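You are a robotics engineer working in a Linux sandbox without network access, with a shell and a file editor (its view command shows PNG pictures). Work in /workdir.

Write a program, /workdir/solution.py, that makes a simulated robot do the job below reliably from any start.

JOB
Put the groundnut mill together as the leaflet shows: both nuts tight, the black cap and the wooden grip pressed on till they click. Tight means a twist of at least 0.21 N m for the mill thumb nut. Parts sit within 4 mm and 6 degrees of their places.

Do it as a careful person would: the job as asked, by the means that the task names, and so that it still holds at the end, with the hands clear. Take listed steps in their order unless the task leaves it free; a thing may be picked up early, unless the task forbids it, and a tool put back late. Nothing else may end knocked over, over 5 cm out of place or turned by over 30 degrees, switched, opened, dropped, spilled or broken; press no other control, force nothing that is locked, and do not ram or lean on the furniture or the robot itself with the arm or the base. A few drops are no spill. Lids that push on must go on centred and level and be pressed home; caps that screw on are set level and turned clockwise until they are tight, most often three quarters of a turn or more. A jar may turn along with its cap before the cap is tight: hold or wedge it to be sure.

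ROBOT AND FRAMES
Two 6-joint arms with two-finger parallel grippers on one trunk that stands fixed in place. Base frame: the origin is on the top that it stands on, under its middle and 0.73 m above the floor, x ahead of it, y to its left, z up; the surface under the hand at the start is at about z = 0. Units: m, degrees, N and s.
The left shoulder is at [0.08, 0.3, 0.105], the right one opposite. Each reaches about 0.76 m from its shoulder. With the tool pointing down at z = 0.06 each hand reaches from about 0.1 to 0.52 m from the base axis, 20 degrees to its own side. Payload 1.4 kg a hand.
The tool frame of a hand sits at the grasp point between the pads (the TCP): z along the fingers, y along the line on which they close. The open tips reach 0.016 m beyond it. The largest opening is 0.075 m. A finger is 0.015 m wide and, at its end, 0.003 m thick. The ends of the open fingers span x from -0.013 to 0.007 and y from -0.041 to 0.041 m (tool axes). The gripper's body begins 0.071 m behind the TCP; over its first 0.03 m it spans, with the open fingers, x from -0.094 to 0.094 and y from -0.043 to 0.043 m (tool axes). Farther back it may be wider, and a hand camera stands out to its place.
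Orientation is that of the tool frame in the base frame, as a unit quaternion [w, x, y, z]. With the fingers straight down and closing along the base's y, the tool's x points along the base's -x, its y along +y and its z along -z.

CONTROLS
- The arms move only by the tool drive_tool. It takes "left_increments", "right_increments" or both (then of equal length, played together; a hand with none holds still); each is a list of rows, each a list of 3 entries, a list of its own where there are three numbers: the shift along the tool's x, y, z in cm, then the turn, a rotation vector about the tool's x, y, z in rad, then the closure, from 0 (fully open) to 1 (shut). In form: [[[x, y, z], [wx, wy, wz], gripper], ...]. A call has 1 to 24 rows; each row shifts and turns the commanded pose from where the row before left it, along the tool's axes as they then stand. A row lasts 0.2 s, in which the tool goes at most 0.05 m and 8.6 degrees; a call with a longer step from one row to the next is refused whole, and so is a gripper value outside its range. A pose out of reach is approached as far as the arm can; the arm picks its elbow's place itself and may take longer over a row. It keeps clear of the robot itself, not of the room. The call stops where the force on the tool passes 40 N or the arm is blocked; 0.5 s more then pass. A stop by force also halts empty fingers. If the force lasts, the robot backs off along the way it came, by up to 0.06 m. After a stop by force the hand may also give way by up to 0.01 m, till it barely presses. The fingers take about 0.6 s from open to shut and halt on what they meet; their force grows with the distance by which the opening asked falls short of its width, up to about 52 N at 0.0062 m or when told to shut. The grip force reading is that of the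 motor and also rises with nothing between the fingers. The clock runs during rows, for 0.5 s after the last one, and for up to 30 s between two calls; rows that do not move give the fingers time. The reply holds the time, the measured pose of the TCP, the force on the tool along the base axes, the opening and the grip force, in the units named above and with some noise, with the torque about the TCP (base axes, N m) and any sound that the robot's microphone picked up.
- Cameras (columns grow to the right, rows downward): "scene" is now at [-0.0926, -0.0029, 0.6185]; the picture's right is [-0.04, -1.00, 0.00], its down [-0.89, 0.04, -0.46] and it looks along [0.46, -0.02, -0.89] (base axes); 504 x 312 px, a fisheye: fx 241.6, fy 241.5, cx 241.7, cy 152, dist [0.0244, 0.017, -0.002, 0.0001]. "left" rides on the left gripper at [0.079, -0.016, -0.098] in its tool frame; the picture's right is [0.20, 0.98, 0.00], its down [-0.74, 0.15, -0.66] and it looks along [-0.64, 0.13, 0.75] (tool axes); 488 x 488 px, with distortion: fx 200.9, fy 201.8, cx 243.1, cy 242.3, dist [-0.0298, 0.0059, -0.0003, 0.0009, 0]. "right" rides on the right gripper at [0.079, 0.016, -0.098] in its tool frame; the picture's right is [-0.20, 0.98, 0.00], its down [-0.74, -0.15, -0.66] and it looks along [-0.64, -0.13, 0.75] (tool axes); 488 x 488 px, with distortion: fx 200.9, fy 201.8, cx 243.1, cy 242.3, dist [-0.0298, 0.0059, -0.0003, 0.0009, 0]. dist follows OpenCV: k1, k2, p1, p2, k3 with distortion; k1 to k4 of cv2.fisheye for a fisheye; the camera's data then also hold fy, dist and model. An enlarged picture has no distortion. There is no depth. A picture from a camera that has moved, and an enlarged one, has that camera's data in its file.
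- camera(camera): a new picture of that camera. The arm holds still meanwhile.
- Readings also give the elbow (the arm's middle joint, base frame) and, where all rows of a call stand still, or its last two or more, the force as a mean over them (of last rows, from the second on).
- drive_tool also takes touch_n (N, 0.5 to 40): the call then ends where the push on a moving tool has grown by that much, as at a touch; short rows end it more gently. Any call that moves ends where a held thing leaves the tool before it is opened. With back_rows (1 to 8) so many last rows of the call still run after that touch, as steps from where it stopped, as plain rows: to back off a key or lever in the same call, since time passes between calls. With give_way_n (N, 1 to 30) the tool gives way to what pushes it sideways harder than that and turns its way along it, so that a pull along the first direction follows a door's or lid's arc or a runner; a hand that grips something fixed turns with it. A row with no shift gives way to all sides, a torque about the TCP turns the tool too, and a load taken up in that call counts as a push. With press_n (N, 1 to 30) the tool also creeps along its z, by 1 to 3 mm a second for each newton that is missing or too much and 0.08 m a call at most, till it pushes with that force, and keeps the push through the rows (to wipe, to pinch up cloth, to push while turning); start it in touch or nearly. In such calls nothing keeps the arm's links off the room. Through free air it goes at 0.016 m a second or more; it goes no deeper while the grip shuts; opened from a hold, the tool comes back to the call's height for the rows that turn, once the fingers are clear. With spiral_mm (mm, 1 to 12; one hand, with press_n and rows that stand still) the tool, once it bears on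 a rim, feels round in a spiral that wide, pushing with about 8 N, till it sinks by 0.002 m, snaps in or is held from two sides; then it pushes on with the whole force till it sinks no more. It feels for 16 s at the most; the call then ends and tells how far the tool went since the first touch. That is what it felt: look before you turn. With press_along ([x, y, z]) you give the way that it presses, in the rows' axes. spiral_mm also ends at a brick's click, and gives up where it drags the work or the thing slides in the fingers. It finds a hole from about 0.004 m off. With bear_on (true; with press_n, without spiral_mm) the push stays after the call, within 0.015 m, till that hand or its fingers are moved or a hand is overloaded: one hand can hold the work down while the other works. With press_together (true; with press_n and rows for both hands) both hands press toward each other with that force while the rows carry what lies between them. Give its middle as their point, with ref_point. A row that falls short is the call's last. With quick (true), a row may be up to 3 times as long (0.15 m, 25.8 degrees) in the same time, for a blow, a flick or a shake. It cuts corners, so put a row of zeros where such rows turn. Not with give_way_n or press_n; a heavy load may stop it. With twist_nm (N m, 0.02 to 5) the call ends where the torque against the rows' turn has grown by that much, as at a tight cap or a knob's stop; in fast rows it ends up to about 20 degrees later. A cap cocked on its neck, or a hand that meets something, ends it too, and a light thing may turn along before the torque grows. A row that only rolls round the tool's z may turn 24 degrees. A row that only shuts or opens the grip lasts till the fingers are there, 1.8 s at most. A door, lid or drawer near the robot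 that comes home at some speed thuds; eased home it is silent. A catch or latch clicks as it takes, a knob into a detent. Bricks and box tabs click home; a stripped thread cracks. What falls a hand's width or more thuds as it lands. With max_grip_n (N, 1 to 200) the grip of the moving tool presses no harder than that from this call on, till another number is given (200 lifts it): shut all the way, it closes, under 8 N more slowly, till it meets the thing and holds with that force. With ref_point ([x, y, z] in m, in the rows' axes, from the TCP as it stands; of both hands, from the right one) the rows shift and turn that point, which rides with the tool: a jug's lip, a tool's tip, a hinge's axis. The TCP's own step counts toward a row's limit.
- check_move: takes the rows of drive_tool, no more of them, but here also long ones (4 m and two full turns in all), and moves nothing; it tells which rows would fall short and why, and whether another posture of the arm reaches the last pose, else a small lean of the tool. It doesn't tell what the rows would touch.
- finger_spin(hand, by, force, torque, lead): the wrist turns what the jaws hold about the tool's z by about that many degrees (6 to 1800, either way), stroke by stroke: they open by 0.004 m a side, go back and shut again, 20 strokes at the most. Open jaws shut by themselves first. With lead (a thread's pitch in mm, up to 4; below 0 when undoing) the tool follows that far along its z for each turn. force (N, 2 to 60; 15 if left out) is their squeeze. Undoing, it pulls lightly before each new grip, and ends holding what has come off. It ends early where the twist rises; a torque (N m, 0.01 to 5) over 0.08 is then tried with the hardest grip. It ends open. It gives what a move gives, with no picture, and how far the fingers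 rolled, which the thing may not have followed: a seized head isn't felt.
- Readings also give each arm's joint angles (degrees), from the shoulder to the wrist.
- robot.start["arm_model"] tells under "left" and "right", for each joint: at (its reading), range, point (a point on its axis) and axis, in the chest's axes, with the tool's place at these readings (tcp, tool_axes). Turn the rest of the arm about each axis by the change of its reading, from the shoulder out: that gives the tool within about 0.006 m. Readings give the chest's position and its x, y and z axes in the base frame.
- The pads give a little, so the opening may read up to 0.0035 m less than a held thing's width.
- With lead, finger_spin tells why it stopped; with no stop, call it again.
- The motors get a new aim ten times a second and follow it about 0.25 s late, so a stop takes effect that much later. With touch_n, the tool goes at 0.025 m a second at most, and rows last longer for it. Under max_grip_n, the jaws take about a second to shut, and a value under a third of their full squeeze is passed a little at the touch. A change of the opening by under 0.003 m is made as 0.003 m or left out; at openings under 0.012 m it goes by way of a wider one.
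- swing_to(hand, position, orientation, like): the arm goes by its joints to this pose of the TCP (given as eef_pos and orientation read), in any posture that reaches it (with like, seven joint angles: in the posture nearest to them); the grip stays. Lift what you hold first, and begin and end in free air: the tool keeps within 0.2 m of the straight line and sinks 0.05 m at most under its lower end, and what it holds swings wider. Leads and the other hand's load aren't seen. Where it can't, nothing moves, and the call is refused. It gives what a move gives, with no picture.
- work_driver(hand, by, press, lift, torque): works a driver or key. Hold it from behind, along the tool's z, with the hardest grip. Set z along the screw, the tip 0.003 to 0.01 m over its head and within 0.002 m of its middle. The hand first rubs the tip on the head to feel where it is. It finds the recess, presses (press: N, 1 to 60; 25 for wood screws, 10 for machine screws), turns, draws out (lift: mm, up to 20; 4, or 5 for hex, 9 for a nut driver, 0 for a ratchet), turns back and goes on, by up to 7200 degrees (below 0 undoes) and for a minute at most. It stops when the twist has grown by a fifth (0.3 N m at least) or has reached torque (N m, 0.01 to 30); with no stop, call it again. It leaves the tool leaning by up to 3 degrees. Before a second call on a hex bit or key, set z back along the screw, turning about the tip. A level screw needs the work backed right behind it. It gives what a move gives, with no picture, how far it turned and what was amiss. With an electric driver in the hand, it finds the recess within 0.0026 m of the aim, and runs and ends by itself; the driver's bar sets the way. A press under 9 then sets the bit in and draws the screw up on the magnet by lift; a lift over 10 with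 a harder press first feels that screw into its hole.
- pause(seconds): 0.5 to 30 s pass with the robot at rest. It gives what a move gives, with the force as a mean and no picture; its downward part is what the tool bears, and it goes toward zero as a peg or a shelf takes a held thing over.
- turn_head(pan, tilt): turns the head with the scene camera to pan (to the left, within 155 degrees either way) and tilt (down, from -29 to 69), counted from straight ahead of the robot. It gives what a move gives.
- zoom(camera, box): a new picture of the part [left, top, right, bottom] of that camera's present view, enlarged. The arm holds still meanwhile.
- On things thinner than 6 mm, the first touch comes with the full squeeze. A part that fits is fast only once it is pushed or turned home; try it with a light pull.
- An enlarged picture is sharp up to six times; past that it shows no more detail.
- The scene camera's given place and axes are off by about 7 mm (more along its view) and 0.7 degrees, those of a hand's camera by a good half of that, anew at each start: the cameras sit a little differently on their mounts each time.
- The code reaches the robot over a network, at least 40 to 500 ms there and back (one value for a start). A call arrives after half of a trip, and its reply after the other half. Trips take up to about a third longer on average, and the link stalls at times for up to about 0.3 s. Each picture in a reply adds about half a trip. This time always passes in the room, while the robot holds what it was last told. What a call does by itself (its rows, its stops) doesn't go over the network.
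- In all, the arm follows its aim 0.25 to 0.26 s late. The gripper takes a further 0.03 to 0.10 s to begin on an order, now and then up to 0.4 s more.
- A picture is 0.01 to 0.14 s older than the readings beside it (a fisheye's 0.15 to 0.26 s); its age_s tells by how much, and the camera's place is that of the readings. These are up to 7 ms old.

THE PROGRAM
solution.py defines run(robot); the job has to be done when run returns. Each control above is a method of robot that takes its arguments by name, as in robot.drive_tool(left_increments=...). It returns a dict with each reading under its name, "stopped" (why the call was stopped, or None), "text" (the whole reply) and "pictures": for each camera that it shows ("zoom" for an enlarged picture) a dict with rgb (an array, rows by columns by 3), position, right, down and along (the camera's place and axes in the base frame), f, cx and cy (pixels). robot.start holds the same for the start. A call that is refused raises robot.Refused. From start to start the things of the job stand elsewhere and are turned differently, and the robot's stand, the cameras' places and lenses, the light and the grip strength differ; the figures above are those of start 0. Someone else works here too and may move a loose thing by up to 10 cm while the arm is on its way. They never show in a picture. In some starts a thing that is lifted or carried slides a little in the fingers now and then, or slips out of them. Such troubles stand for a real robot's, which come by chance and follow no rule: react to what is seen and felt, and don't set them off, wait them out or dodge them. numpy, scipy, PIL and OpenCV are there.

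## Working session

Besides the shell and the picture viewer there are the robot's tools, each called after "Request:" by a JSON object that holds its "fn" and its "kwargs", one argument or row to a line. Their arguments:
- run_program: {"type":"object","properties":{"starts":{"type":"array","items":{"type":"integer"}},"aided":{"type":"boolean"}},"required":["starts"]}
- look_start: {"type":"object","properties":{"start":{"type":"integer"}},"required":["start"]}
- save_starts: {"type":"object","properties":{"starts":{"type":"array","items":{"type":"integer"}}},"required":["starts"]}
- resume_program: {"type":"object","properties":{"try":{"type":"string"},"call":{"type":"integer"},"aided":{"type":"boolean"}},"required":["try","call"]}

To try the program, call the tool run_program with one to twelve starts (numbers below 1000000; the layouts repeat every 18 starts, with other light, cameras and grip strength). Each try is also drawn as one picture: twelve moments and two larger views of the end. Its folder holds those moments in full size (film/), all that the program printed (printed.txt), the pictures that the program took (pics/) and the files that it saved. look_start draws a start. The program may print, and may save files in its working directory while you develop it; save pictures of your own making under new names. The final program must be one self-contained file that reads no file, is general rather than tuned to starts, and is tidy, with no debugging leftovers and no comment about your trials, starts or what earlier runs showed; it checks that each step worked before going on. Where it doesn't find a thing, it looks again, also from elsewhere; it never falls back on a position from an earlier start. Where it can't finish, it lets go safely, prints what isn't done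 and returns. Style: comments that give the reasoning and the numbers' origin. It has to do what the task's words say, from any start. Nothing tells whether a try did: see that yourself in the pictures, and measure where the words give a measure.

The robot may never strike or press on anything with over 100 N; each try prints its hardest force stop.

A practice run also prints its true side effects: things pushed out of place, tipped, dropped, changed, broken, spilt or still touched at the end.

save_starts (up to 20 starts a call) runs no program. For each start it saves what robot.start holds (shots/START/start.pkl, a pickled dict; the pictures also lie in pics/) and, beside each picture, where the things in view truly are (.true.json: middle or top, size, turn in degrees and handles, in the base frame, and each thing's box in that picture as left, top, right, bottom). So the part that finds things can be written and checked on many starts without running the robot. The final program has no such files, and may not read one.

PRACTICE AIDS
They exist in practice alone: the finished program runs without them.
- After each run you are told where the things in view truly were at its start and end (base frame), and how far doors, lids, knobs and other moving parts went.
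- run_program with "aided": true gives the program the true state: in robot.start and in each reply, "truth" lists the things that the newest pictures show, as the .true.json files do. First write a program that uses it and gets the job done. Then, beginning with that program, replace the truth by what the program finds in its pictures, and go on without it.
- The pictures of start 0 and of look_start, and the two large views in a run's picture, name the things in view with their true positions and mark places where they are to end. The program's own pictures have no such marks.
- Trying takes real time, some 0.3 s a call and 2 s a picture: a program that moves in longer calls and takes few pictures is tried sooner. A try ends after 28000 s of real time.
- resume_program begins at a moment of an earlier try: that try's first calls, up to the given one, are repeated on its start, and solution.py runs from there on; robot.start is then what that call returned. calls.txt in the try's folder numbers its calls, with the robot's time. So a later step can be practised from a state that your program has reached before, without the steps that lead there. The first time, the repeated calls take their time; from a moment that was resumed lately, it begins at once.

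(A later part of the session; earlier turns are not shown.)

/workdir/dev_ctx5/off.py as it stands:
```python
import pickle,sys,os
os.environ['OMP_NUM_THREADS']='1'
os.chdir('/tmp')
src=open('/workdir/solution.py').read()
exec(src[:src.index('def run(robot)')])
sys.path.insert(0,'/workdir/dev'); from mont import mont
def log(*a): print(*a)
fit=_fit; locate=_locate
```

```bash
cd /workdir/dev; cat p2_vision.py p3_models.py
```

```text
# ----------------------------------------------------------------------------
# Pictures, and fitting a model's edges to them.
# ----------------------------------------------------------------------------
class View:
    """A picture with its camera. eye is the camera's pose (right, down, along)."""

    def __init__(self, picture, eye=None):
        self.rgb = np.asarray(picture["rgb"])
        self.height, self.width = self.rgb.shape[:2]
        self.focal = np.array([picture["f"], picture.get("fy", picture["f"])], float)
        self.centre = np.array([picture["cx"], picture["cy"]], float)
        self.model, self.dist = picture.get("model"), picture.get("dist")
        axes = np.array([picture["right"], picture["down"], picture["along"]], float).T
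        u, _, vt = np.linalg.svd(axes)
        self.eye = pose(picture["position"], u @ vt) if eye is None else eye
        # Logarithms make an edge as strong in shade as in bright light.
        self.log = cv2.GaussianBlur(np.log(self.rgb.astype(np.float32) + 12), (0, 0), 0.8)

    def project(self, points):
        c = carry(inverse(self.eye), np.atleast_2d(points))
        xy = c[..., :2] / np.maximum(c[..., 2:], 1e-3)
        rr = np.sum(xy * xy, -1, keepdims=True) if self.model else None
        if self.model == "fisheye":
            a = np.arctan(np.sqrt(rr))
            xy = unit(xy) * a * (1 + sum(k * a ** (2 * i + 2) for i, k in enumerate(self.dist)))
        elif self.model:
            k1, k2, p1, p2 = self.dist[:4]
            x, y, rr = xy[:, :1], xy[:, 1:], np.minimum(rr, 4.0)
            xy = xy * (1 + k1 * rr + k2 * rr * rr) + np.hstack(
                [2 * p1 * x * y + p2 * (rr + 2 * x * x), p1 * (rr + 2 * y * y) + 2 * p2 * x * y])
        return xy * self.focal + self.centre

    def inside(self, pixels, margin=0):
        return np.all((pixels >= margin) & (pixels <= np.array([self.width, self.height]) - 1 - margin), -1)

    def box_around(self, points):
        """A square box for zoom that holds the points, as far as the picture goes."""
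        pixels = np.clip(self.project(points), 0, [self.width, self.height])
        side = int(np.clip(np.ptp(pixels, axis=0).max(), 84, self.height))  # 84 px: six times enlarged
        corner = (pixels.min(0) + pixels.max(0) - side) / 2
        left, top = np.clip(corner, 0, [self.width - side, self.height - side]).astype(int).tolist()
        return [left, top, left + side, top + side]

    def pick(self, image, pixels, beyond):
        """The image's values at the nearest pixels; `beyond` outside of it."""
        column = np.clip(pixels[..., 0] + 0.5, 0, self.width - 1).astype(int)
        row = np.clip(pixels[..., 1] + 0.5, 0, self.height - 1).astype(int)
        return np.where(self.inside(pixels), image[row, column], beyond)

    def sample(self, image, pixels):
        pixels = np.asarray(pixels, np.float32)
        return cv2.remap(image, pixels[..., 0], pixels[..., 1], cv2.INTER_LINEAR,
                         borderMode=cv2.BORDER_REPLICATE)


def visible_edges(view, solids, T, others, spacing=5.0):
    """Points on the edges that the view shows of a model at T, with their
    directions, about `spacing` pixels apart."""
    eye = view.eye[:3, 3]
    local_eye = carry(inverse(T), eye)
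    found = [edge for solid in solids for edge in solid.edges(local_eye, spacing / view.focal[0])]
    points = carry(T, np.vstack([p for p, _ in found]))
    along = np.vstack([d for _, d in found]) @ T[:3, :3].T
    keep = view.inside(view.project(points), 3) & ((points - eye) @ view.eye[:3, 2] > 0.02)
    points, along = points[keep], along[keep]
    far = np.linalg.norm(points - eye, axis=1)
    keep = first_hit([(solids, T)] + list(others), eye, unit(points - eye)) > far - 0.7 * MM
    return points[keep], along[keep]


def edge_normals(view, points, along):
    pixels = view.project(points)
    tangent = unit(view.project(points + 0.2 * MM * along) - pixels)
    return pixels, tangent, np.c_[-tangent[:, 1], tangent[:, 0]]


def edge_profiles(view, pixels, tangent, normal, reach):
    """How much like an edge (0 to 1) the picture is at each whole pixel up to
    `reach` along each normal, and that edge's offset to a fraction of a pixel."""
    offsets = np.arange(-reach - 2, reach + 3, dtype=float)
    line = pixels[:, None] + offsets[None, :, None] * normal[:, None]
    strips = [view.sample(view.log, line + s * tangent[:, None]) for s in (-1.5, 0, 1.5)]
    mean = sum(strips) / 3
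    across = np.linalg.norm(mean[:, 2:] - mean[:, :-2], axis=2) / 2
    lengthwise = np.linalg.norm(strips[2] - strips[0], axis=2)[:, 2:-2] / 3
    left, mid, right = across[:, :-2], across[:, 1:-1], across[:, 2:]
    peak = (mid > left) & (mid >= right)
    fine = offsets[2:-2] + np.where(peak, (right - left) / (2 * (2 * mid - left - right) + 1e-9), 0)
    # Sensor grain gives slopes of about 0.015 a pixel; clear edges 0.05 and more.
    strength = mid ** 2 / (mid ** 2 + 0.04 ** 2 + (2 * lengthwise) ** 2)
    return np.where(peak, strength, 0), fine


def fit(views, solids, T, others=(), spread=(5 * MM, 3 * DEG), prior=None, reach=4 * MM, pivot=None):
    """Moves the model from T until its edges lie on the pictures' edges.

    Each edge point is drawn to the picture's edges within a window that
    narrows from `reach` to about a pixel. `spread` is how far the model may
    plausibly be from `prior`: shift and turn, each one number or one for each
    axis of the frame, about `pivot` (else the model's middle). Returns the pose, the share of the edges that the
    pictures bear out, and the covariance (shift, turn) about the model's middle."""
    prior = T if prior is None else prior
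    hull = hull_of(solids)
    middle = (hull.min(0) + hull.max(0)) / 2 if pivot is None else pivot
    stiffness = np.diag(1 / np.r_[np.ones(3) * spread[0], np.ones(3) * spread[1]] ** 2)
    support, H = 0.0, stiffness
    for stage in range(7):
        gathered = []
        centre = carry(T, middle)
        for view in views:
            points, along = visible_edges(view, solids, T, others)
            if len(points) < 5:
                continue
            pixels, tangent, normal = edge_normals(view, points, along)
            scale = view.focal[0] / length(points.mean(0) - view.eye[:3, 3])
            window = max(reach * scale * 0.55 ** stage if stage < 5 else 0, 1.2)
            strength, offset = edge_profiles(view, pixels, tangent, normal, int(min(2 * window + 2, 60)))
            slope = np.stack([np.sum((view.project(points + 1e-4 * e) - pixels) * normal, 1) / 1e-4
                              for e in np.eye(3)], 1)
            gathered.append((np.hstack([slope, np.cross(points - centre, slope)]), strength, offset, window))
        if not gathered:
            return T, 0.0, np.linalg.inv(stiffness)
        away = np.r_[centre - carry(prior, middle), turn_of(T @ inverse(prior))]
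        step = np.zeros(6)
        for _ in range(5):
            H, g, borne = stiffness.copy(), -stiffness @ (away + step), []
            for J, strength, offset, window in gathered:
                miss = offset - (J @ step)[:, None]
                pull = strength * np.exp(-0.5 * (miss / window) ** 2)
                total = pull.sum(1) + 0.15  # the 0.15 stands for "no edge here"
                # Neighbouring points err alike, so each counts as 2 px off at best.
                weight = pull.sum(1) / total / (4 + window ** 2)
                H += J.T @ (J * weight[:, None])
                g += J.T @ ((pull * miss).sum(1) / total / (4 + window ** 2))
                borne.append(pull.max(1))
            step += np.linalg.solve(H, g)
        support = float(np.concatenate(borne).mean())
        T = shifted(turned_about(T, step[3:], centre), step[:3])
    return T, support, np.linalg.inv(H)


def edge_support(view, solids, T, others):
    """The share of a model's visible edges that the picture shows where they should be."""
    points, along = visible_edges(view, solids, T, others)
    if len(points) < 5:
        return 0.0
    return float(edge_profiles(view, *edge_normals(view, points, along), 2)[0].max(1).mean())


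def slide_to_edges(view, solids, T, others, reach):
    """Slides the model across the view, by up to `reach`, to where its edges
    match best. Returns the pose there and the match (0 to 1)."""
    depth = (carry(T, hull_of(solids).mean(0)) - view.eye[:3, 3]) @ view.eye[:3, 2]
    points, along = visible_edges(view, solids, T, others, spacing=8)
    if len(points) < 8:
        return T, 0.0
    pixels, _, normal = edge_normals(view, points, along)
    span = reach * view.focal[0] / depth
    stride = max(span / 24, 1.0)
    soft = cv2.GaussianBlur(view.log, (0, 0), 0.7 * stride)
    slopes = [cv2.Sobel(soft, -1, 1 - i, i) * (stride + 1) / 16 for i in (0, 1)]
    steps = np.arange(-span, span + stride / 2, stride)
    shifts = np.stack(np.meshgrid(steps, steps), -1).reshape(-1, 2)
    at = pixels + shifts[:, None]
    gx, gy = (view.sample(slope, at) for slope in slopes)
    across = np.sum((gx * normal[:, :1] + gy * normal[:, 1:]) ** 2, 2)
    lengthwise = np.sum((gy * normal[:, :1] - gx * normal[:, 1:]) ** 2, 2)
    match = (across / (across + 0.04 ** 2 + 4 * lengthwise)).mean(1)
    best = int(np.argmax(match))
    return shifted(T, view.eye[:3, :2] @ (shifts[best] * depth / view.focal)), float(match[best])


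def locate(view, solids, T, others, spread, reach, pivot=None, wide=False):
    """Fits a model that may be up to `reach` from T: across the view, and if the
    search is `wide`, along it too. Returns its pose and support."""
    hull = carry(T, hull_of(solids))
    line = hull.mean(0) - view.eye[:3, 3]
    # Depths are so close together that the model's outline moves by about 1.5 mm from one to the next.
    count = int(reach / length(line) * np.ptp(hull, axis=0).max() / (3 * MM)) + 1 if wide else 0
    slid = sorted((slide_to_edges(view, solids, shifted(T, unit(line) * reach * n / max(count, 1)), others, reach)
                   for n in range(-count, count + 1)), key=lambda start: -start[1])
    return max((fit([view], solids, start, others, spread, T, 3 * MM, pivot)[:2]
                for start in [T] + [start for start, _ in slid[:3]]), key=lambda f: f[1])


# ----------------------------------------------------------------------------
# The mill's parts (mm), measured in enlarged pictures. Each stands on z = 0.
# ----------------------------------------------------------------------------
POST, PIN = 72, 94  # how far the posts and the crank's pin are from the spindle

STAND = [box(-99.5, 99.5, -64.8, 64.8, 3.5, 20.6, "wood"),
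         prism(rounded(89.8, 51.3, 18.2), 20.6, 30, "red", posts=False),
         Lathe([(14.8, 30), (14.8, 60.5, 0), (13.8, 61.5), (6.9, 61.5), (5.3, 60.4), (5.3, 30, 0)], colour="red")]
for end in (-POST, POST):
    STAND += [Lathe([(9.3, 30), (7.7, 38, 0), (7.7, 120.2), (0, 120.2)], (end, 0), "red"),
              Lathe([(4.5, 120.2), (4.5, 152.5, 0), (3.95, 152.6, 0), (3.95, 177, 0), (3, 178), (0, 178)], (end, 0))]

HOLDER = [box(-40, 40, -35, 35, 0, 45, "wood")]

MODELS = {
    "bowl": [Lathe([(50.9, 0), (56.1, 33, 0), (56.4, 34), (52.8, 34), (48.3, 3.6), (18.5, 3.6), (18.5, 22.3),
                    (16.4, 22.3), (16.4, 0)], colour="light")],
    "spindle": [Lathe([(3.5, 0, 0), (5, 1.5, 0), (5, 160), (0, 160)]),
                Lathe([(3.5, 176, 0), (3.5, 184.3, 0), (2, 187), (0, 187)]), prism(hexagon(8.5), 160, 174.2),
                Block(np.c_[hexagon(8.5), [174.2] * 6], np.c_[hexagon(6.6), [176] * 6])],
    "lower burr": [Lathe([(27.9, 0), (27.9, 15), (5.5, 15), (5.5, 0)], colour="dark")],
    "upper burr": [Lathe([(27.9, 0), (27.9, 15), (13, 15), (13, 19), (11, 21), (5.5, 21), (5.5, 0)], colour="light")],
    "worm": [Lathe([(0, 0), (9.5, 0), (9.5, 34), (5.6, 34), (5.6, 0, 0)], colour="light"),
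             Lathe([(9.5, 3, 0), (12.1, 5, 0), (12.1, 27, 0), (9.5, 30, 0)], colour="light", outline=False)],
    "hopper": [Lathe([(23.5, 0), (52.9, 34.1), (52.9, 46), (49.3, 46), (49.3, 34.2), (21, 0)], colour="red")],
    "bridge": [box(-62, -10, -7.1, 7.1, 0.6, 13.3, "light"), box(10, 62, -7.1, 7.1, 0.6, 13.3, "light")],
    "nut": [Lathe([(0, 0), (8.7, 0), (8.7, 6, 0), (14.7, 6), (14.7, 18.2, 0), (14, 19), (4, 19), (4, 1, 0)],
                  colour="gold")],
    "collar": [Lathe([(11, 0), (11, 30), (6.8, 30), (5.4, 28.6), (5.4, 0)], colour="light")],
    "crank": [Lathe([(12.3, 0), (12.3, 14.3), (4.6, 14.3), (4.6, 0, 0)], colour="red"),
              box(11, 83, -6.8, 6.8, 0.7, 10.6, "red"),
              Lathe([(0, 0), (12, 0), (12, 14.5), (0, 14.5)], (PIN, 0), "red"),
              Lathe([(4, 14.5), (4, 38.3, 0), (2.3, 41), (0, 41)], (PIN, 0))],
    "cap": [Lathe([(0, 0), (11, 0), (11, 16), (6.5, 19.7, 0), (0, 20)], colour="dark")],
    "grip": [Lathe([(0, 0), (11, 0, 0), (11.8, 1), (11.8, 28, 0), (14.2, 42, 0), (12, 54.3, 0), (8, 56, 0),
                    (0, 56)], colour="wood")],
}
for end in (-1, 1):
    MODELS["hopper"] += [Lathe([(5.2, 26), (11, 26), (11, 52), (5.2, 52), (5.2, 26.1, 0)], (end * POST, 0), "red"),
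                         box(*sorted([end * 51, end * 62]), -5.4, 5.4, 35, 46, "red")]
for x, bore in ((-POST, 5.3), (0, 5.9), (POST, 5.3)):
    MODELS["bridge"].append(Lathe([(12, 0), (12, 14), (bore, 14), (bore, 0)], (x, 0), "light"))


def hand_solids(opening):
    """What of its own hand the hand camera sees, a little oversize (tool axes)."""
    solids = [box(-94, 13, -52, 52, -101, -62)]
    for s in (-1, 1):
        def section(x0, x1, thick, z):
            y = s * (opening / MM / 2 - 0.6)
            return [(x0, y, z), (x1, y, z), (x1, y + s * thick, z), (x0, y + s * min(thick, 9), z)]
        knuckle = section(-18, 8.5, 7, -5)
        solids += [Block(section(-2, 8, 4, 17), knuckle), Block(knuckle, section(-62, 11, 28, -62))]
    return solids


class Kind:
    """A sort of part. period is the turn about its axis after which it looks the
    same (0 for a round part); shade is a grey's (cool, bright), see Colours."""

    def __init__(self, name, solids, colour, period=0.0, shade=None, bore=None):
        self.name, self.solids, self.colour = name, solids, colour
        self.period, self.shade = period, shade
        self.bore = bore and [Lathe([bore, (bore[0], bore[1] - 1, 0)])]
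        hull = hull_of(solids)
        self.middle = (hull.min(0) + hull.max(0)) / 2
        self.size = float(np.max(hull.max(0) - self.middle))
        self.skin = skin_of(solids, 4 * MM)
        # Points of the main colour: a few well within the part, many on its skin, and its corners.
        painted = [s for s in solids if s.colour == colour] or solids
        skins = [(skin_of([s], self.size / 3), s.hull().mean(0)) for s in painted]
        self.core = np.vstack([skin + 3 * MM * unit(middle - skin) for skin, middle in skins])
        self.patch = skin_of(painted, self.size / 8)
        self.corners = hull_of(painted)[ConvexHull(hull_of(painted)).vertices]


KINDS = {k.name: k for k in [
    Kind("plate", STAND[1:3], "red", np.pi), Kind("holder", HOLDER, "wood", np.pi),
    Kind("bowl", MODELS["bowl"], "light", shade=(0.11, 0.0)),
    Kind("spindle", MODELS["spindle"], "light"),
    Kind("lower burr", MODELS["lower burr"], "dark", shade=(0.2, -0.5), bore=(5.5, 15)),
    Kind("upper burr", MODELS["upper burr"], "light", shade=(0.19, 0.05), bore=(5.5, 21)),
    Kind("worm", MODELS["worm"], "light", shade=(0.17, -0.1)),
    Kind("hopper", MODELS["hopper"], "red", np.pi),
    Kind("bridge", MODELS["bridge"], "light", np.pi, shade=(0.19, 0.05)),
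    Kind("nut", MODELS["nut"], "gold"),
    Kind("collar", MODELS["collar"], "light", shade=(0.09, 0.2)),
    Kind("crank", MODELS["crank"], "red", 2 * np.pi),
    Kind("cap", MODELS["cap"], "dark", shade=(0.19, -0.75)),
    Kind("grip", MODELS["grip"], "wood")]}
```

```bash
cd /workdir/dev; cat p5_find.py harness.py; cat plan17.py; cat lg pic
```

```text
# ----------------------------------------------------------------------------
# Finding things on the table by colour, outline and edges.
# ----------------------------------------------------------------------------
def stitched(tiles, focal=850.0):
    """One picture from enlarged pictures that a camera took without moving."""
    ends = [(np.array([[0, 0], t["rgb"].shape[1::-1]]) - [t["cx"], t["cy"]]) / t["f"] for t in tiles]
    low, high = np.min(ends, (0, 1)), np.max(ends, (0, 1))
    size = tuple(int(n) for n in (high - low) * focal)
    total, weight = 0, 1e-6
    for tile in tiles:
        k = focal / tile["f"]
        warp = np.c_[np.eye(2) * k, -low * focal - k * np.array([tile["cx"], tile["cy"]])]
        ramps = [np.minimum(np.arange(n) + 1, n - np.arange(n)) for n in tile["rgb"].shape[:2]]
        share = cv2.warpAffine(np.minimum.outer(*ramps).astype(np.float32) ** 2, warp, size)[..., None]
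        total += share * cv2.warpAffine(tile["rgb"], warp, size, borderMode=cv2.BORDER_REPLICATE)
        weight += share
    return dict(tiles[0], rgb=(total / weight).astype(np.uint8), f=focal, cx=-low[0] * focal, cy=-low[1] * focal)


class Colours:
    """Sorts a view's pixels by their colour against the green table's, which
    cancels the camera's cast and the light. warm is log(red / green), cool is
    log(blue / green) and bright is log(green), each less the table's."""

    def __init__(self, view):
        log = cv2.GaussianBlur(view.log, (0, 0), 0.7)
        r, g, b = log.transpose(2, 0, 1)
        green = (g - r > 0.07) & (2 * g - r - b > 0.08) & (g > 3.6)
        r, g, b = (log - (np.median(log[green], 0) if green.any() else 0)).transpose(2, 0, 1)
        self.warm, self.cool, self.bright = r - g, b - g, g
        self.blank = view.rgb.max(2) == 0
        # Measured (warm, cool): table within 0.06 of nought, greys (0.17, 0.1 to 0.2),
        # wood (0.42, -0.1 to -0.25), brass (0.38, -0.67), red paint (0.9, 0.1).
        red = self.warm > 0.6
        gold = ~red & (self.cool < -0.38) & (self.warm > 0.12)
        wood = ~red & ~gold & (self.warm > 0.29) & (self.cool < 0.03)
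        # Black gloss mirrors the table's green, but darker than any shadow.
        self.table = ~gold & (0.7 * self.warm + 0.3 * self.cool < 0.085) & (self.bright > -0.8)
        grey = ~(red | gold | wood | self.table | self.blank)
        self.masks = {"red": red, "gold": gold, "wood": wood,
                      "light": grey & (self.bright > -0.65), "dark": grey & (self.bright < -0.15)}


def silhouette(view, scene, grown=0):
    """The pixels that the scene's solids cover, widened by `grown` pixels."""
    mask = np.zeros((view.height, view.width), np.uint8)
    for solids, T in scene:
        for solid in solids:
            points = carry(T, solid.hull())
            if np.max((points - view.eye[:3, 3]) @ view.eye[:3, 2]) > 0.01:
                cv2.fillConvexPoly(mask, cv2.convexHull(np.round(view.project(points)).astype(np.int32)), 1)
    return cv2.dilate(mask, np.ones((2 * grown + 1,) * 2, np.uint8)) > 0


def outline_match(view, image, kind, poses, fine=True):
    """For each pose, the image's mean within the part's outline less that just
    outside it. For an image that is 1 on the part's colour, a true pose gives about 1."""
    def seen(points, poses):
        return view.project(points @ poses[:, :3, :3].transpose(0, 2, 1) + poses[:, None, :3, 3])

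    scores = view.pick(image, seen(kind.patch if fine else kind.core, poses), 0.5).mean(1)
    likely = scores > (0 if fine else 0.55)
    angles = np.linspace(0, 2 * np.pi, 33 if fine else 13)[1:]
    ways = np.c_[np.cos(angles), np.sin(angles)]
    corners = seen(kind.corners, poses[likely])
    rim = np.take_along_axis(corners, np.argmax(corners @ ways.T, 1)[..., None], 1)
    rim = np.concatenate([rim, (rim + np.roll(rim, 1, 1)) / 2], 1)
    ways = np.vstack([ways, unit(ways + np.roll(ways, 1, 0))])
    scale = view.focal[0] / np.linalg.norm(poses[likely, :3, 3] - view.eye[:3, 3], axis=1)
    scores[likely] -= view.pick(image, rim + ways * scale[:, None, None] * (2 if fine else 5) * MM, 0.5).mean(1)
    return np.where(likely, scores, 0)


def grid(low, high, step):
    x, y = np.meshgrid(*[np.arange(a, b + step / 2, step) for a, b in zip(low[:2], high[:2])])
    return np.c_[x.ravel(), y.ravel(), 0 * x.ravel()]


def search(view, colours, kind, rest, low, high, known, yaws=None, count=1):
    """Looks for a part that rests on the table in the pose `rest`, at any turn,
    with its middle between the corners low and high. `known` is the scene of
    things already placed. Returns (score, pose) for the likely spots, best first."""
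    image = colours.masks[kind.colour].astype(np.float32)
    image[silhouette(view, known, 1) | colours.blank] = 0.5
    middle = carry(rest, kind.middle)
    if yaws is None:
        period = kind.period if rest[2, 2] ** 2 > 0.9 else 2 * np.pi
        yaws = np.arange(0, period + 1e-6, min(7 * MM / kind.size, 15 * DEG))
    spots = grid(low, high, np.clip(kind.size / 10, 3 * MM, 7 * MM)) + middle[2] * UP
    # Only spots near a rim of the right colour can hold the part.
    span = int(kind.size * view.focal[0] / length(spots.mean(0) - view.eye[:3, 3])) | 1
    share = view.pick(cv2.blur((image > 0.7).astype(np.float32), (span, span)), view.project(spots), 0)
    spots = spots[(share > 0.04) & (view.pick(cv2.dilate(colours.table.astype(np.uint8), np.ones((3 * span,) * 2)),
                                             view.project(spots), 0) > 0)]
    if len(spots) == 0:
        return []
    poses = np.tile([upright((0, 0, 0), yaw) @ shifted(rest, -middle) for yaw in yaws], (len(spots), 1, 1, 1))
    poses[..., :3, 3] += spots[:, None]
    scores = np.stack([outline_match(view, image, kind, poses[:, j], False) for j in range(len(yaws))], 1)
    found = []
    while len(found) < 14 and scores.max() > 0.25 and sum(f[0] > 1.35 for f in found) < count:
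        i, j = np.unravel_index(np.argmax(scores), scores.shape)
        # Trying the other quarter turns too tells the ends and sides of a nearly even part apart.
        quarters = range(int(round((yaws[-1] - yaws[0]) / (np.pi / 2))) or 1)
        starts = [turned_about(poses[i, j], n * np.pi / 2 * UP, spots[i]) for n in quarters]
        found.append(max((judged(view, colours, image, kind, T, known) for T in starts), key=lambda f: f[0]))
        scores[np.linalg.norm(spots - spots[i], axis=1) < kind.size + 8 * MM] = 0
    return sorted(found, key=lambda f: -f[0])


def judged(view, colours, image, kind, T, known):
    """Fits the part's edges from T. The score adds outline and edges, each up to
    1, and takes off for a grey of the wrong shade."""
    for step in (3 * MM, 2 * MM, 1 * MM):
        turns = (0, -0.7, 0.7) if kind.period or abs(T[2, 2]) < 0.9 else (0,)
        near = np.array([shifted(turned_about(T, UP * n * step / kind.size, carry(T, kind.middle)), by)
                         for by in grid([-step] * 2, [step] * 2, step) for n in turns])
        scores = outline_match(view, image, kind, near)
        T = near[np.argmax(scores)]
    if scores.max() < 0.3:
        return float(scores.max()), T
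    spread = ([3 * MM, 3 * MM, 0.3 * MM], [0.2 * DEG, 0.2 * DEG, 5 * DEG])
    T, support, _ = max((fit([view], kind.solids, T, known, spread, reach=reach * MM) for reach in (1.5, 4)),
                        key=lambda f: f[1])
    if kind.bore:
        # The bore is what tells a burr from the cooker's discs of the same size.
        support = (support + edge_support(view, kind.bore, T, known)) / 2
    score = outline_match(view, image, kind, T[None])[0] + support
    if kind.shade is not None:
        pixels = view.project(carry(T, kind.patch))
        pixels = pixels[view.pick(image, pixels, 0) > 0.7]
        if len(pixels):
            cool, bright = (np.percentile(view.pick(i, pixels, 0), 60) for i in (colours.cool, colours.bright))
            score -= max(abs(cool - kind.shade[0]) - 0.03, 0) * 6 + max(abs(bright - kind.shade[1]) - 0.25, 0) * 2
    return float(score), T


# ======================= development harness (not in the final file)
import pickle, time, os, sys, traceback
np.set_printoptions(linewidth=200, suppress=True, precision=2)
LOG = open('log.txt', 'w')
def log(*a):
    print(f'[{Count.n}]', *a, file=LOG, flush=True)
class Count:
    n = 0
    last = -1
    arm = None
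    truth = []
NAMES = {'bowl': 'paste bowl', 'spindle': 'mill spindle', 'worm': 'feed worm', 'hopper': 'mill hopper', 'bridge': 'bridge bar', 'collar': 'spacer collar', 'crank': 'mill crank', 'nut': 'mill thumb nut', 'cap': 'spindle cap', 'grip': 'crank grip', 'lower burr': 'lower burr', 'upper burr': 'upper burr'}
def true(name):
    return ' '.join(f"{[round(c * 1000) for c in t['centre']]} yaw {t['yaw']:.0f} tilt {t['tilt']}" for t in Count.truth if t['name'] == NAMES[name])
class Spy:
    def __init__(s, r): s.r = r; s.start = r.start; s.Refused = r.Refused
    def __getattr__(s, k):
        f = getattr(s.r, k)
        def g(**kw):
            out = f(**kw); Count.n += 1
            if out.get('truth'):
                tr = out['truth']; Count.truth = tr['things'] if isinstance(tr, dict) else tr
            if k == 'drive_tool':
                h = 'left' if 'left_increments' in kw else 'right'
                extra = [l for l in out['text'].split('\n') if not l.startswith(('stops so far', 'left_', 'right_', 'time_s', 'chest', 'head pan', 'left joints', 'right joints'))]
                log('   drive', h[0], len(kw[h + '_increments']), {a: b for a, b in kw.items() if 'incr' not in a} or '', np.array(out[h + '_eef_pos']) * 1000,
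                    'F', np.round(out[h + '_wrist_force']).astype(int), 'M', np.array(out[h + '_wrist_torque']), 'o %.1f' % (out[h + '_opening'] * 1000), 'g %.0f' % out[h + '_grip_force'], (out['stopped'] or '').split(';')[0][15:], ' '.join(extra).split('stopped in row')[0][:200])
            return out
        return g
def overlay(view, scene, others=()):
    im = view.rgb.copy()
    for i, (s, T) in enumerate(scene):
        p, a = visible_edges(view, s, T, [x for j, x in enumerate(scene) if j != i] + list(others), 7)
        for u in (view.project(p) if len(p) else []): cv2.circle(im, tuple(np.round(u * 16).astype(int)), 12, (0, 255, 0), -1, cv2.LINE_AA, 4)
    return im
DUMP = open('views.pkl', 'wb')
def report(who, view, solids, T, sup, P, others, pivot):
    m = hull_of(solids).mean(0) if pivot is None else pivot
    name = next((k for k, v in KINDS.items() if v.solids is solids), 'stand' if solids[0] is STAND[0] else 'peg')
    log('   ', who, name, 'sup %.2f' % sup, 'd', (carry(T, m) - carry(P, m)) * 1000, 'r', turn_of(T @ inverse(P)) / DEG)
    cv2.imwrite(f'f{Count.n:04d}_{who}_{name.replace(" ", "")}.jpg', overlay(view, [(solids, T)], others)[..., ::-1])
    nm = lambda s: next((k for k, v in KINDS.items() if v.solids is s), None) or ('stand' if s[0] is STAND[0] else 'spindle' if len(s) < 3 else (abs(s[1].top[0, 1]) + 0.0006) * 2)
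    pickle.dump(dict(n=Count.n, who=who, name=name, png=cv2.imencode('.png', view.rgb)[1], focal=view.focal, centre=view.centre, eye=view.eye, T=T, sup=sup, P=P, arm=Count.arm,
                     others=[(nm(s), X) for s, X in others], truth=Count.truth), DUMP); DUMP.flush()
def caller():
    who = sys._getframe(2)
    while who.f_code.co_name.startswith('<'): who = who.f_back
    return who.f_code.co_name
_fit = fit
def fit(views, solids, T, others=(), spread=(5 * MM, 3 * DEG), prior=None, reach=4 * MM, pivot=None):
    out = _fit(views, solids, T, others, spread, prior, reach, pivot)
    if caller() not in ('judged', 'find_stand', 'locate', 'get_bearings', 'rise_of', 'see_hexagon'):
        report(caller(), views[0], solids, out[0], out[1], T if prior is None else prior, others, pivot)
    return out
_locate = locate
def locate(view, solids, T, others, spread, reach, pivot=None, wide=False):
    out = _locate(view, solids, T, others, spread, reach, pivot, wide)
    report(caller(), view, solids, out[0], out[1], T, others, pivot); return out
_travel = Table.travel
def travel(s, arm, goal, gap=None):
    t = time.time(); _travel(s, arm, goal, gap); log('travel', arm.side, 'q', np.round(arm.q / DEG), 't %.1f' % (time.time() - t))
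Table.travel = travel
def wrap_method(cls, name, after):
    f = getattr(cls, name)
    def g(s, *a, **k):
        out = f(s, *a, **k); after(s, out, *a); return out
    setattr(cls, name, g)
def _obs(s, T, *a):
    p = s.hold.part
    log('  OBS', p.name, (T[:3, 3] - s.stand[:3, 3]) * 1000, 'lean', T[:2, 2] / DEG, 'yaw %.1f' % (yaw_of(T) / DEG), 'TRUE', true(p.name))
wrap_method(Fitter, 'observe', _obs)
_take = Fitter.take_hold
def take(s, part, m):
    T = m.source @ m.grasp.tool; Z = m.target @ m.grasp.tool
    f = lambda T: 'head %.0f tilt %.0f' % (np.arctan2(-T[0, 1], T[1, 1]) / DEG, np.arccos(-T[2, 2]) / DEG)
    log('=== TAKE', part.name, m.arm.side, 'merit %.2f' % m.merit, 'at', part.middle * 1000, f(T), '->', f(Z), 'pt', m.grasp.point * 1000, 'twist %.0f' % (m.twist / DEG), 'SEAT' if m.seat else m.target[:2, 3] * 1000); return _take(s, part, m)
Fitter.take_hold = take
wrap_method(Fitter, 'see_peg', lambda s, d, *a: log('  PEG', d * 1000))
wrap_method(Fitter, 'lower', lambda s, ok, goal, *a: log('  LOWERED', ok, '%.1f' % ((s.hold.pose - goal)[2, 3] / MM)))
def _rise(s, r, arm, part, *a):
    log('  RISE', part.name, '%.1f' % (r / MM), 'TRUE', true(part.name))
    cv2.imwrite(f'f{Count.n:04d}_inspect.jpg', overlay(Count.view, [(part.kind.solids, shifted(part.T, r * UP))], s.scene(part))[..., ::-1])
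wrap_method(Fitter, 'rise_of', _rise)
wrap_method(Assembler, 'see_handle', lambda s, T, arm: log('  HANDLE', (inverse(arm.tool) @ T @ [PIN * MM, 0, 0.0356, 1])[:3] / MM, turn_of(inverse(s.stand @ SEATS[CRANK].place) @ T) / DEG, true('crank')))
wrap_method(Assembler, 'see_hexagon', lambda s, o: log('  HEX %.0f' % (yaw_of(s.fitted[1].T) / DEG), true('spindle')))
wrap_method(Assembler, 'widest_swivel', lambda s, o, n: log('SWIVEL', o[0].side, len(o[1]) * 7, '%.0f' % (np.arccos(-o[1][0, 2, 2]) / DEG)))
wrap_method(Arm, 'learn', lambda s, o, *a: log('   learn', s.side, s.offsets / DEG, s.drift * 1000, turn_of(s.bias) / DEG))
def _surv(s, o):
    log('SURVEY', s.stand[:2, 3] * 1000, [(p.name, np.round(p.middle[:2] * 1000).astype(int).tolist()) for p in s.loose])
    log('TRUTH', [(t['name'], [round(c * 1000) for c in t['centre']], t['tilt']) for t in Count.truth])
wrap_method(Table, 'survey', _surv)
def _head(s, v, *a):
    pickle.dump(dict(rgb=v.rgb, focal=v.focal, centre=v.centre, eye=v.eye, truth=Count.truth), open(f'head{Count.n:04d}.pkl', 'wb'))
wrap_method(Table, 'head_view', _head)
_print = print
def print(*a, **k):
    if 'file' not in k and a and str(a[0]).startswith('Mishap'):
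        log('TROUBLE', *a[1:]); return _print(Count.n, str(a[1])[:60], end='; ')
    _print(*a, **k)
_look = Arm.look
def look(s, *a):
    Count.view = _look(s, *a); Count.arm = (s.side, s.q.copy(), s.linkage.tool(s.q), s.mount, s.opening); return Count.view
Arm.look = look
wrap_method(Arm, 'send', lambda s, o, *a: log('   sag', (s.aim - s.q) / DEG, 'q', s.q / DEG))
def pack(job):
    P = lambda p: p and (p.name, p.T)
    arms = [{k: v for k, v in a.__dict__.items() if k not in ('robot', 'linkage', 'reply', 'lens')} for a in job.arms]
    d = {k: v for k, v in job.__dict__.items() if k not in ('robot', 'arms', 'loose', 'fitted', 'hold', 'head', 'move')}
    lens = lambda v: {k: x for k, x in v.__dict__.items() if k not in ('rgb', 'log')}
    return dict(d=d, arms=arms, links=[a.linkage.__dict__ for a in job.arms], lenses=[lens(a.lens) for a in job.arms], loose=[P(p) for p in job.loose], fitted=[P(p) for p in job.fitted], head=lens(job.head), n=Count.n)
def unpack(S, robot, cls):
    def make(c, d):
        o = c.__new__(c); o.__dict__.update(d); return o
    job = make(cls, S['d']); job.robot = robot; job.hold = None; job.sounds = []
    job.arms = [make(Arm, dict(a, robot=robot, sounds=job.sounds, linkage=make(Linkage, k), lens=make(View, l))) for a, k, l in zip(S['arms'], S['links'], S['lenses'])]
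    job.loose = [Part(*p) for p in S['loose']]; job.fitted = [Part(*p) for p in S['fitted']]
    job.head = make(View, S['head'])
    for a in job.arms:
        if not hasattr(a, 'offsets'):
            a.offsets = np.zeros(6); a.sightings = []; a.bias, a.drift = a.at_mill; a.at_mill = None
    Count.n = S['n']; return job
def save(job, tag):
    pickle.dump(pack(job), open(f'state_{tag}.pkl', 'wb')); log('#### saved', tag, 'cpu %.0f' % time.process_time())
def resume(robot, path, cls):
    return unpack(pickle.load(open(path, 'rb')), robot, cls)
# offline: survey + plan every layout with teleporting arms
exec(open('/workdir/dev/off.py').read())
import glob, time, multiprocessing as mp
cv2.setNumThreads(1)
ALL=[0,1,2,3,4,6,7,8,9,10,11,12,13,14,15,16,17]
class Fake:
    def __init__(s,n): s.start=pickle.load(open(f'/workdir/shots/{n}/start.pkl','rb'))
def make(n):
    L=pickle.load(open(glob.glob(f'/workdir/runs/00[89]_start{n}/log.pkl')[0],'rb'))
    J=Assembler(Fake(n))
    J.head=View(L['wide']); J.head_view=lambda p=None: View(stitched(L['tiles']),J.head.eye)
    for a in J.arms: a.q=PARK.copy()
    J.survey(); return J
f = lambda T: 'h%.0f t%.0f' % (np.arctan2(-T[0, 1], T[1, 1]) / DEG, np.arccos(-T[2, 2]) / DEG)
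def go(J,arm,goal,gap):
    goal=arm.joints(goal) if np.ndim(goal)==2 else goal
    nodes=J.space(arm).route(arm,goal,gap,J.load_points(arm)); arm.q=goal; return len(nodes)
def do(J,part,m,out):
    t=time.time(); arm=m.arm; other=J.arms[arm is J.arms[0]]; legs=[]
    try:
        if np.abs(other.q-PARK).max()>1e-3: legs.append(go(J,other,PARK,WIDEST))
        part.T=m.source; way=approach(part.name,m.grasp,part.T)
        legs.append(go(J,arm,shifted(part.T@m.grasp.tool,1.3*way),m.grasp.gap))
        J.hold=Hold(arm,part,m.grasp,inverse(m.grasp.tool)); arm.q=arm.joints(shifted(part.T@m.grasp.tool,0.058*UP))
        if m.seat:
            legs.append(go(J,arm,J.hold.tool_for(m.at(m.seat.top+15*MM,m.twist)),m.grasp.width))
        else:
            legs.append(go(J,arm,J.hold.tool_for(shifted(m.target,0.035*UP)),m.grasp.width))
    except Trouble as e: legs.append('!! '+str(e))
    if m.seat:
        part.T=m.at(m.seat.height); J.loose.remove(part); J.fitted.append(part); arm.q=arm.joints(m.at(m.seat.top+12*MM,m.twist)@m.grasp.tool)
    else:
        part.T=m.target; part.reach=1.0; arm.q=arm.joints(shifted(m.target@m.grasp.tool,approach(part.name,m.grasp,m.target)))
    J.hold=None
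    out.append(f"{part.name[:7]}:{arm.side[0]}{'' if m.seat else '>'+str(np.round(m.target[:2,3]*1000).astype(int))} {m.merit:.2f}"+''.join(l for l in legs if isinstance(l,str))+(' (%.0fs)'%(time.time()-t) if time.time()-t>5 else ''))
def job(n):
    out=[]; t0=time.process_time()
    try:
        J=make(n); out.append('missing %s'%[k for k in KINDS if k!='plate' and J.missing(k)>0])
        for step in range(13):
            if step==2 and J.missing('grip'): J.loose.append(Part('grip',pickle.load(open('/workdir/runs/029_start0/state_12.pkl','rb'))['loose'][-1][1])); print(J.loose[-1].middle)
            for part,m in iter(J.early_move,None): out.append('EARLY'); do(J,part,m,out)
            while len(J.fitted)==step:
                part=J.named(SEATS[step].name)[0]; do(J,part,J.choose_move(part,step),out)
            if SEATS[step].name=='nut':
                a,tools=J.widest_swivel(J.fitted[step]); out.append(f'swivel {a.side[0]} {len(tools)*7}')
        J.fitted[CRANK].T=J.stand@DROOPING; a,c=J.best_clamp(); out.append('clamp '+a.side[0])
        o=J.arms[a is J.arms[0]]
        go(J,o,PARK,WIDEST); go(J,a,J.stand @ DROOPING @ c @ pose((0, 0, -0.06)),WIDEST)
    except Exception as e: out.append('FAIL '+traceback.format_exc()[-200:])
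    _print(n,'cpu %.0f'%(time.process_time()-t0),' | '.join(out),flush=True)
if __name__=='__main__':
    mp.Pool(2).map(job,[int(a) for a in sys.argv[1:]] or ALL,1)
#!/bin/bash
# lg RUN [from] [to] [grep -v pattern]
d=$(ls -d /workdir/runs/$1* | head -1)
awk -F'[][]' -v a=${2:-0} -v b=${3:-99999} '$2+0>=a && $2+0<=b' $d/log.txt | grep -Ev "${4:-  drive|get_bearings|see_hold|travel|   sag}" | sed 's/  */ /g' | cut -c1-${W:-170}
#!/usr/bin/env python
# pic RUN size cols pattern...
import sys,glob,cv2
sys.path.insert(0,'/workdir/dev'); from mont import mont
d=sorted(glob.glob('/workdir/runs/'+sys.argv[1]+'*'))[0]
fs=[f for p in sys.argv[4:] for f in sorted(glob.glob(d+'/'+p+'*'))]
mont([cv2.imread(f)[...,::-1] for f in fs],int(sys.argv[3]),int(sys.argv[2]),'/tmp/m.png',[f.split('/')[-1][:-4] for f in fs]); print(len(fs))
```

```bash
cd /workdir/dev; cat t56.py; cat off.py; cat main_x.py | head -40; ls /workdir/runs | tail -12; for r in /workdir/runs/033*; do echo $r $(ls $r | grep state_ | sed 's/state_//;s/.pkl//' | sort -n | tr '\n' ' '); tail -c 400 $r/printed.txt | tr '\n' ' ' | cut -c1-400; echo; done
```

```text
exec(open('/workdir/dev/off.py').read())
rec=pickle.load(open('/workdir/runs/035_start14/probe.pkl','rb'))
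S=pickle.load(open('/workdir/shots/14/start.pkl','rb'))
LK=[Linkage(S['arm_model'][s],np.array(S['chest position'])) for s in ('left','right')]
print(LK[0].base,LK[0].shoulder,LK[0].offset*1000)
def clouds(T,gap=0.075):
    return HAND[:,:3]@T[:,:3,:3].transpose(0,2,1)+T[:,None,:3,3]+OPENS[:,None]*(T[:,:3,1]*gap)[:,None]
def boxd(P,lo,hi): return np.linalg.norm(np.maximum(np.maximum(lo-P,P-hi),0),axis=-1)
def capd(P,c,d):
    t=np.clip(((P-c)@(d-c))/max((d-c)@(d-c),1e-9),0,1)[...,None]; return np.linalg.norm(P-c-t*(d-c),axis=-1)
def model(x,T,tag):
    P=clouds(T); s=1 if tag!='tuck' else -1
    sh=np.array([0.06+s*0.02,0.3,0.105]); el=sh+0.264*np.array([-0.64,0,0.77] if s>0 else [-0.34,-0.06,0.94])
    m={'plate':boxd(P,np.array([0.06-x[0],0.3-x[1],-1]),np.array([0.06+x[0],0.3+x[1],x[2]]))-x[3],
       'base':capd(P,np.array([0.06,0.3,0]),np.array([0.06,0.3,x[4]]))-x[5],
       'shoulder':capd(P,sh-[0,x[6],0],sh+[0,x[6],0])-x[7],'upper':capd(P,sh,el)-x[8],
       'foot':np.hypot(np.maximum(np.hypot(P[...,0]-x[9],P[...,1])-x[10],0),np.maximum(P[...,2]-x[11],0))-x[3],
       'pole':capd(P,np.array([x[12],0,0]),np.array([x[12],0,1]))-x[13]}
    return {k:(v-HAND[:,3]).min(1) for k,v in m.items()}
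G={t:np.array([r[2] for r in rec if r[0]==t]) for t in ('park','tuck','trunk')}
x0=np.array([35,100,20,20,50,55,15,55,45,0,40,30,-20,45])*MM
def res(x): return np.concatenate([np.min(list(model(x,G[t],t).values()),0)/MM for t in G]+[(x-x0)/0.015])
x=least_squares(res,x0,loss='soft_l1',f_scale=2,x_scale=0.01).x; print(x*1000)
for t in G:
    m=model(x,G[t],t); r=np.min(list(m.values()),0)/MM; who=np.argmin(list(m.values()),0); print(t,np.percentile(r,[2,10,50,90,98]),np.bincount(who))
for name,p in (('14',(164,291,9)),('10',(142,233,9)),('16',(178,269,22))):
  for tag in ('park','tuck'):
    out=[]
    for h in range(40,170,10):
      for t in (12,22,28,34,39,43):
       for sl in (0,):
        T=(pose(np.array(p)*MM-[0,0,p[2]*MM])@Grasp((0,0,p[2]),h,t,56,slant=sl).tool)[None]; q=LK[1].joints(T)
        if LK[1].slack(q)[0]>4*DEG:
            m=model(x,T,tag); k=min(m,key=lambda k:m[k][0]); out.append((round(float(m[k][0])*1000),h,t,k))
    print(name,tag,sorted(out)[::-1][:4])
T=G['trunk']; P=clouds(T)
for c,d,r0 in (((0,0,0),(0,0,40),55),):
    D=capd(P,np.array(c)*MM,np.array(d)*MM)-HAND[:,3]
    D2=capd(P,np.array([-.02,0,0]),np.array([-.02,0,1]))-HAND[:,3]
    rows=sorted((int(D[i].argmin()),int(D[i].min()*1000),int(D2[i].argmin()),int(D2[i].min()*1000),(P[i,D[i].argmin()]*1000).astype(int).tolist(),(P[i,D2[i].argmin()]*1000).astype(int).tolist()) for i in range(len(T)))
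    for r in rows[::3]: print(r,(HAND[r[0],:3]*1000).astype(int))
import pickle,sys,os
os.environ['OMP_NUM_THREADS']='1'
os.chdir('/tmp')
src=open('/workdir/solution.py').read()
exec(src[:src.index('def run(robot)')])
sys.path.insert(0,'/workdir/dev'); from mont import mont
def log(*a): print(*a)
fit=_fit; locate=_locate
def run(robot):
    job = Table(robot); arm = job.arms[1]; L = arm.linkage; left = job.arms[0]
    log('limits', left.linkage.low / DEG, left.linkage.high / DEG, L.low / DEG, L.high / DEG, 'base', L.base, 'sh', L.shoulder, L.links, L.offset)
    job.travel(left, pose([0.33, 0.3, 0.3], hand_axes(0, 50 * DEG))); job.park(left)
    job.travel(arm, pose([0.33, -0.3, 0.3], hand_axes(0, 50 * DEG)))
    job.travel(arm, pose([0.25, -0.05, 0.25], hand_axes(60*DEG, 40 * DEG)))
    rec = []
    def ask(Ts, g):
        A = L.tool(arm.aim); rows = []
        for T in Ts:
            S = inverse(A) @ T; A = T
            rows.append([(S[:3, 3] * 100).tolist(), turn_of(S).tolist(), g])
        return robot.check_move(right_increments=rows)['text']
    def probe(tag, R, p0, way, g=0):
        P = lambda d: pose(np.array(p0) + d * unit(way), R)
        ds = np.arange(0, 0.3, 0.002); ok = L.slack(L.joints(np.array([P(d) for d in ds]))) > 2 * DEG
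        if not ok.any(): return
        ds = ds[np.argmax(ok):]; ok = ok[np.argmax(ok):]; ds = ds[:np.argmin(np.r_[ok, False])]
        if len(ds) < 5: return
        t = ask([P(ds[0]), P(ds[-1])], g)
        if 'row 1' in t or 'would meet' not in t: return
        why = t.split('would meet')[1].split(';')[0]; short = float(t.split('short by')[1].split('m')[0])
        rec.append((tag, left.q.copy(), P(ds[-1] - short), why, unit(way))); log(tag, why, P(ds[-1] - short)[:3, 3] * 1000)
    rng = np.random.default_rng(0)
    def series(tag, n):
        for k in range(n):
            h = rng.uniform(30, 150) * DEG
            R = turn(rng.normal(0, 8) * DEG * np.array([np.cos(h), np.sin(h), 0])) @ hand_axes(h, rng.uniform(15, 55) * DEG)
            a = rng.uniform(-100, 10) * DEG; out = np.array([np.cos(a), np.sin(a), 0]); z = rng.choice([0.012, 0.012, 0.04, 0.08, 0.13])
            probe(tag, R, np.array([0.06, 0.3, z]) + 0.21 * out + rng.normal(0, 0.02, 3) * [1, 1, 0], -out)
    series('park', 330)
    for k in range(200):
        h = rng.uniform(-20, 160) * DEG; R = hand_axes(h, rng.uniform(-10, 50) * DEG)
        a = rng.uniform(-80, 70) * DEG; out = np.array([np.cos(a), np.sin(a), 0]); z = rng.choice([0.012, 0.012, 0.04, 0.08, 0.13])
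        probe('trunk', R, np.array([0, 0, z]) + 0.2 * out + rng.normal(0, 0.02, 3) * [1, 1, 0], -out)
    job.travel(left, np.array([0, 100, 35, 0, 0, 0]) * DEG)
    job.travel(left, np.array([-170, 100, 35, 0, 0, 0]) * DEG)
    job.travel(left, np.array([-170, 70, 35, 0, 0, 0]) * DEG)
    log('left q', left.q / DEG)
    series('tuck', 250)
031_start0
032_start0
033_start10
033_start14
033_start15
033_start16
033_start2
033_start3
033_start4
033_start8
034_start14
035_start14
/workdir/runs/033_start10 1 2 3
ed on its way: it was out of reach; 132 the right arm was stopped on its way: it was out of reach; ', np.round(arm.q / DEG), 't %.1f' % (time.time() - t))                      ~~~~~~~^^^^^^^^^^^^^^^^^^^   File "solution.py", line 1384, in travel     raise Trouble(f"the {arm.side} arm was stopped on its way: {stopped}") <run_path>.Trouble: the right arm was stopped on its way: it was out of reach  

/workdir/runs/033_start14 1 2
ed on its way: it was out of reach; 120 the right arm was stopped on its way: it was out of reach; ', np.round(arm.q / DEG), 't %.1f' % (time.time() - t))                      ~~~~~~~^^^^^^^^^^^^^^^^^^^   File "solution.py", line 1384, in travel     raise Trouble(f"the {arm.side} arm was stopped on its way: {stopped}") <run_path>.Trouble: the right arm was stopped on its way: it was out of reach  

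/workdir/runs/033_start15 1
t arm's reach; 80 a pose is out of the left arm's reach; 80 a pose is out of the left arm's reach; ); log('travel', arm.side, 'q', np.round(arm.q / DEG), 't %.1f' % (time.time() - t))                      ~~~~~~~^^^^^^^^^^^^^^^^^^^   File "solution.py", line 1373, in travel     raise Trouble(f"a pose is out of the {arm.side} arm's reach") <run_path>.Trouble: a pose is out of the left arm's reach  

/workdir/runs/033_start16 1 2 3 4 5 6 7 8 9 10
hand's camera does not make out the stand; 721 the left hand's camera does not make out the stand; , out, *a); return out   File "solution.py", line 1759, in observe     view = self.get_bearings(arm)   File "solution.py", line 1439, in get_bearings     raise Trouble(f"the {arm.side} hand's camera does not make out the stand") <run_path>.Trouble: the left hand's camera does not make out the stand  

/workdir/runs/033_start2 1 2 3 4 5 6 7 8 9 10 11 12
 grip do not show; 860 the crank and its grip do not show; 863 the crank and its grip do not show; ack)), tips)                ~~~~~~~~~~~~~~~^^^^^   File "solution.py", line 2211, in g     out = f(s, *a, **k); after(s, out, *a); return out   File "solution.py", line 2108, in see_handle     raise Trouble("the crank and its grip do not show") <run_path>.Trouble: the crank and its grip do not show  

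/workdir/runs/033_start3 1 2 3 4 5 6 7 8 9 10 11 12
^^^^^^^^^^^^^^^^^^^^^^^^^^^^^^^^^^^^^^^^^^^^^^^^^                      borderMode=cv2.BORDER_REPLICATE)                      ^^^^^^^^^^^^^^^^^^^^^^^^^^^^^^^^ cv2.error: OpenCV(4.12.0) /io/opencv/modules/imgproc/src/imgwarp.cpp:1703: error: (-215:Assertion failed) !_map1.empty() in function 'remap'   

/workdir/runs/033_start4 1 2 3 4 5 6 7 8 9
d not get to the collar: it was out of reach; 537 the right hand was stopped: it was out of reach; ed(part.T @ grasp.tool, 0.75 * way), within=2 * MM)     ~~~~~~~~~~^^^^^^^^^^^^^^^^^^^^^^^^^^^^^^^^^^^^^^^^^^^^^^^^^^^^^^^^^   File "solution.py", line 970, in settle     raise Trouble(f"the {self.side} hand was stopped: {stopped}") <run_path>.Trouble: the right hand was stopped: it was out of reach  

/workdir/runs/033_start8 1 2 3 4 5 6 7 8 9 10
arm's reach; 677 a pose is out of the left arm's reach; 677 a pose is out of the left arm's reach; ); log('travel', arm.side, 'q', np.round(arm.q / DEG), 't %.1f' % (time.time() - t))                      ~~~~~~~^^^^^^^^^^^^^^^^^^^   File "solution.py", line 1373, in travel     raise Trouble(f"a pose is out of the {arm.side} arm's reach") <run_path>.Trouble: a pose is out of the left arm's reach  
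```

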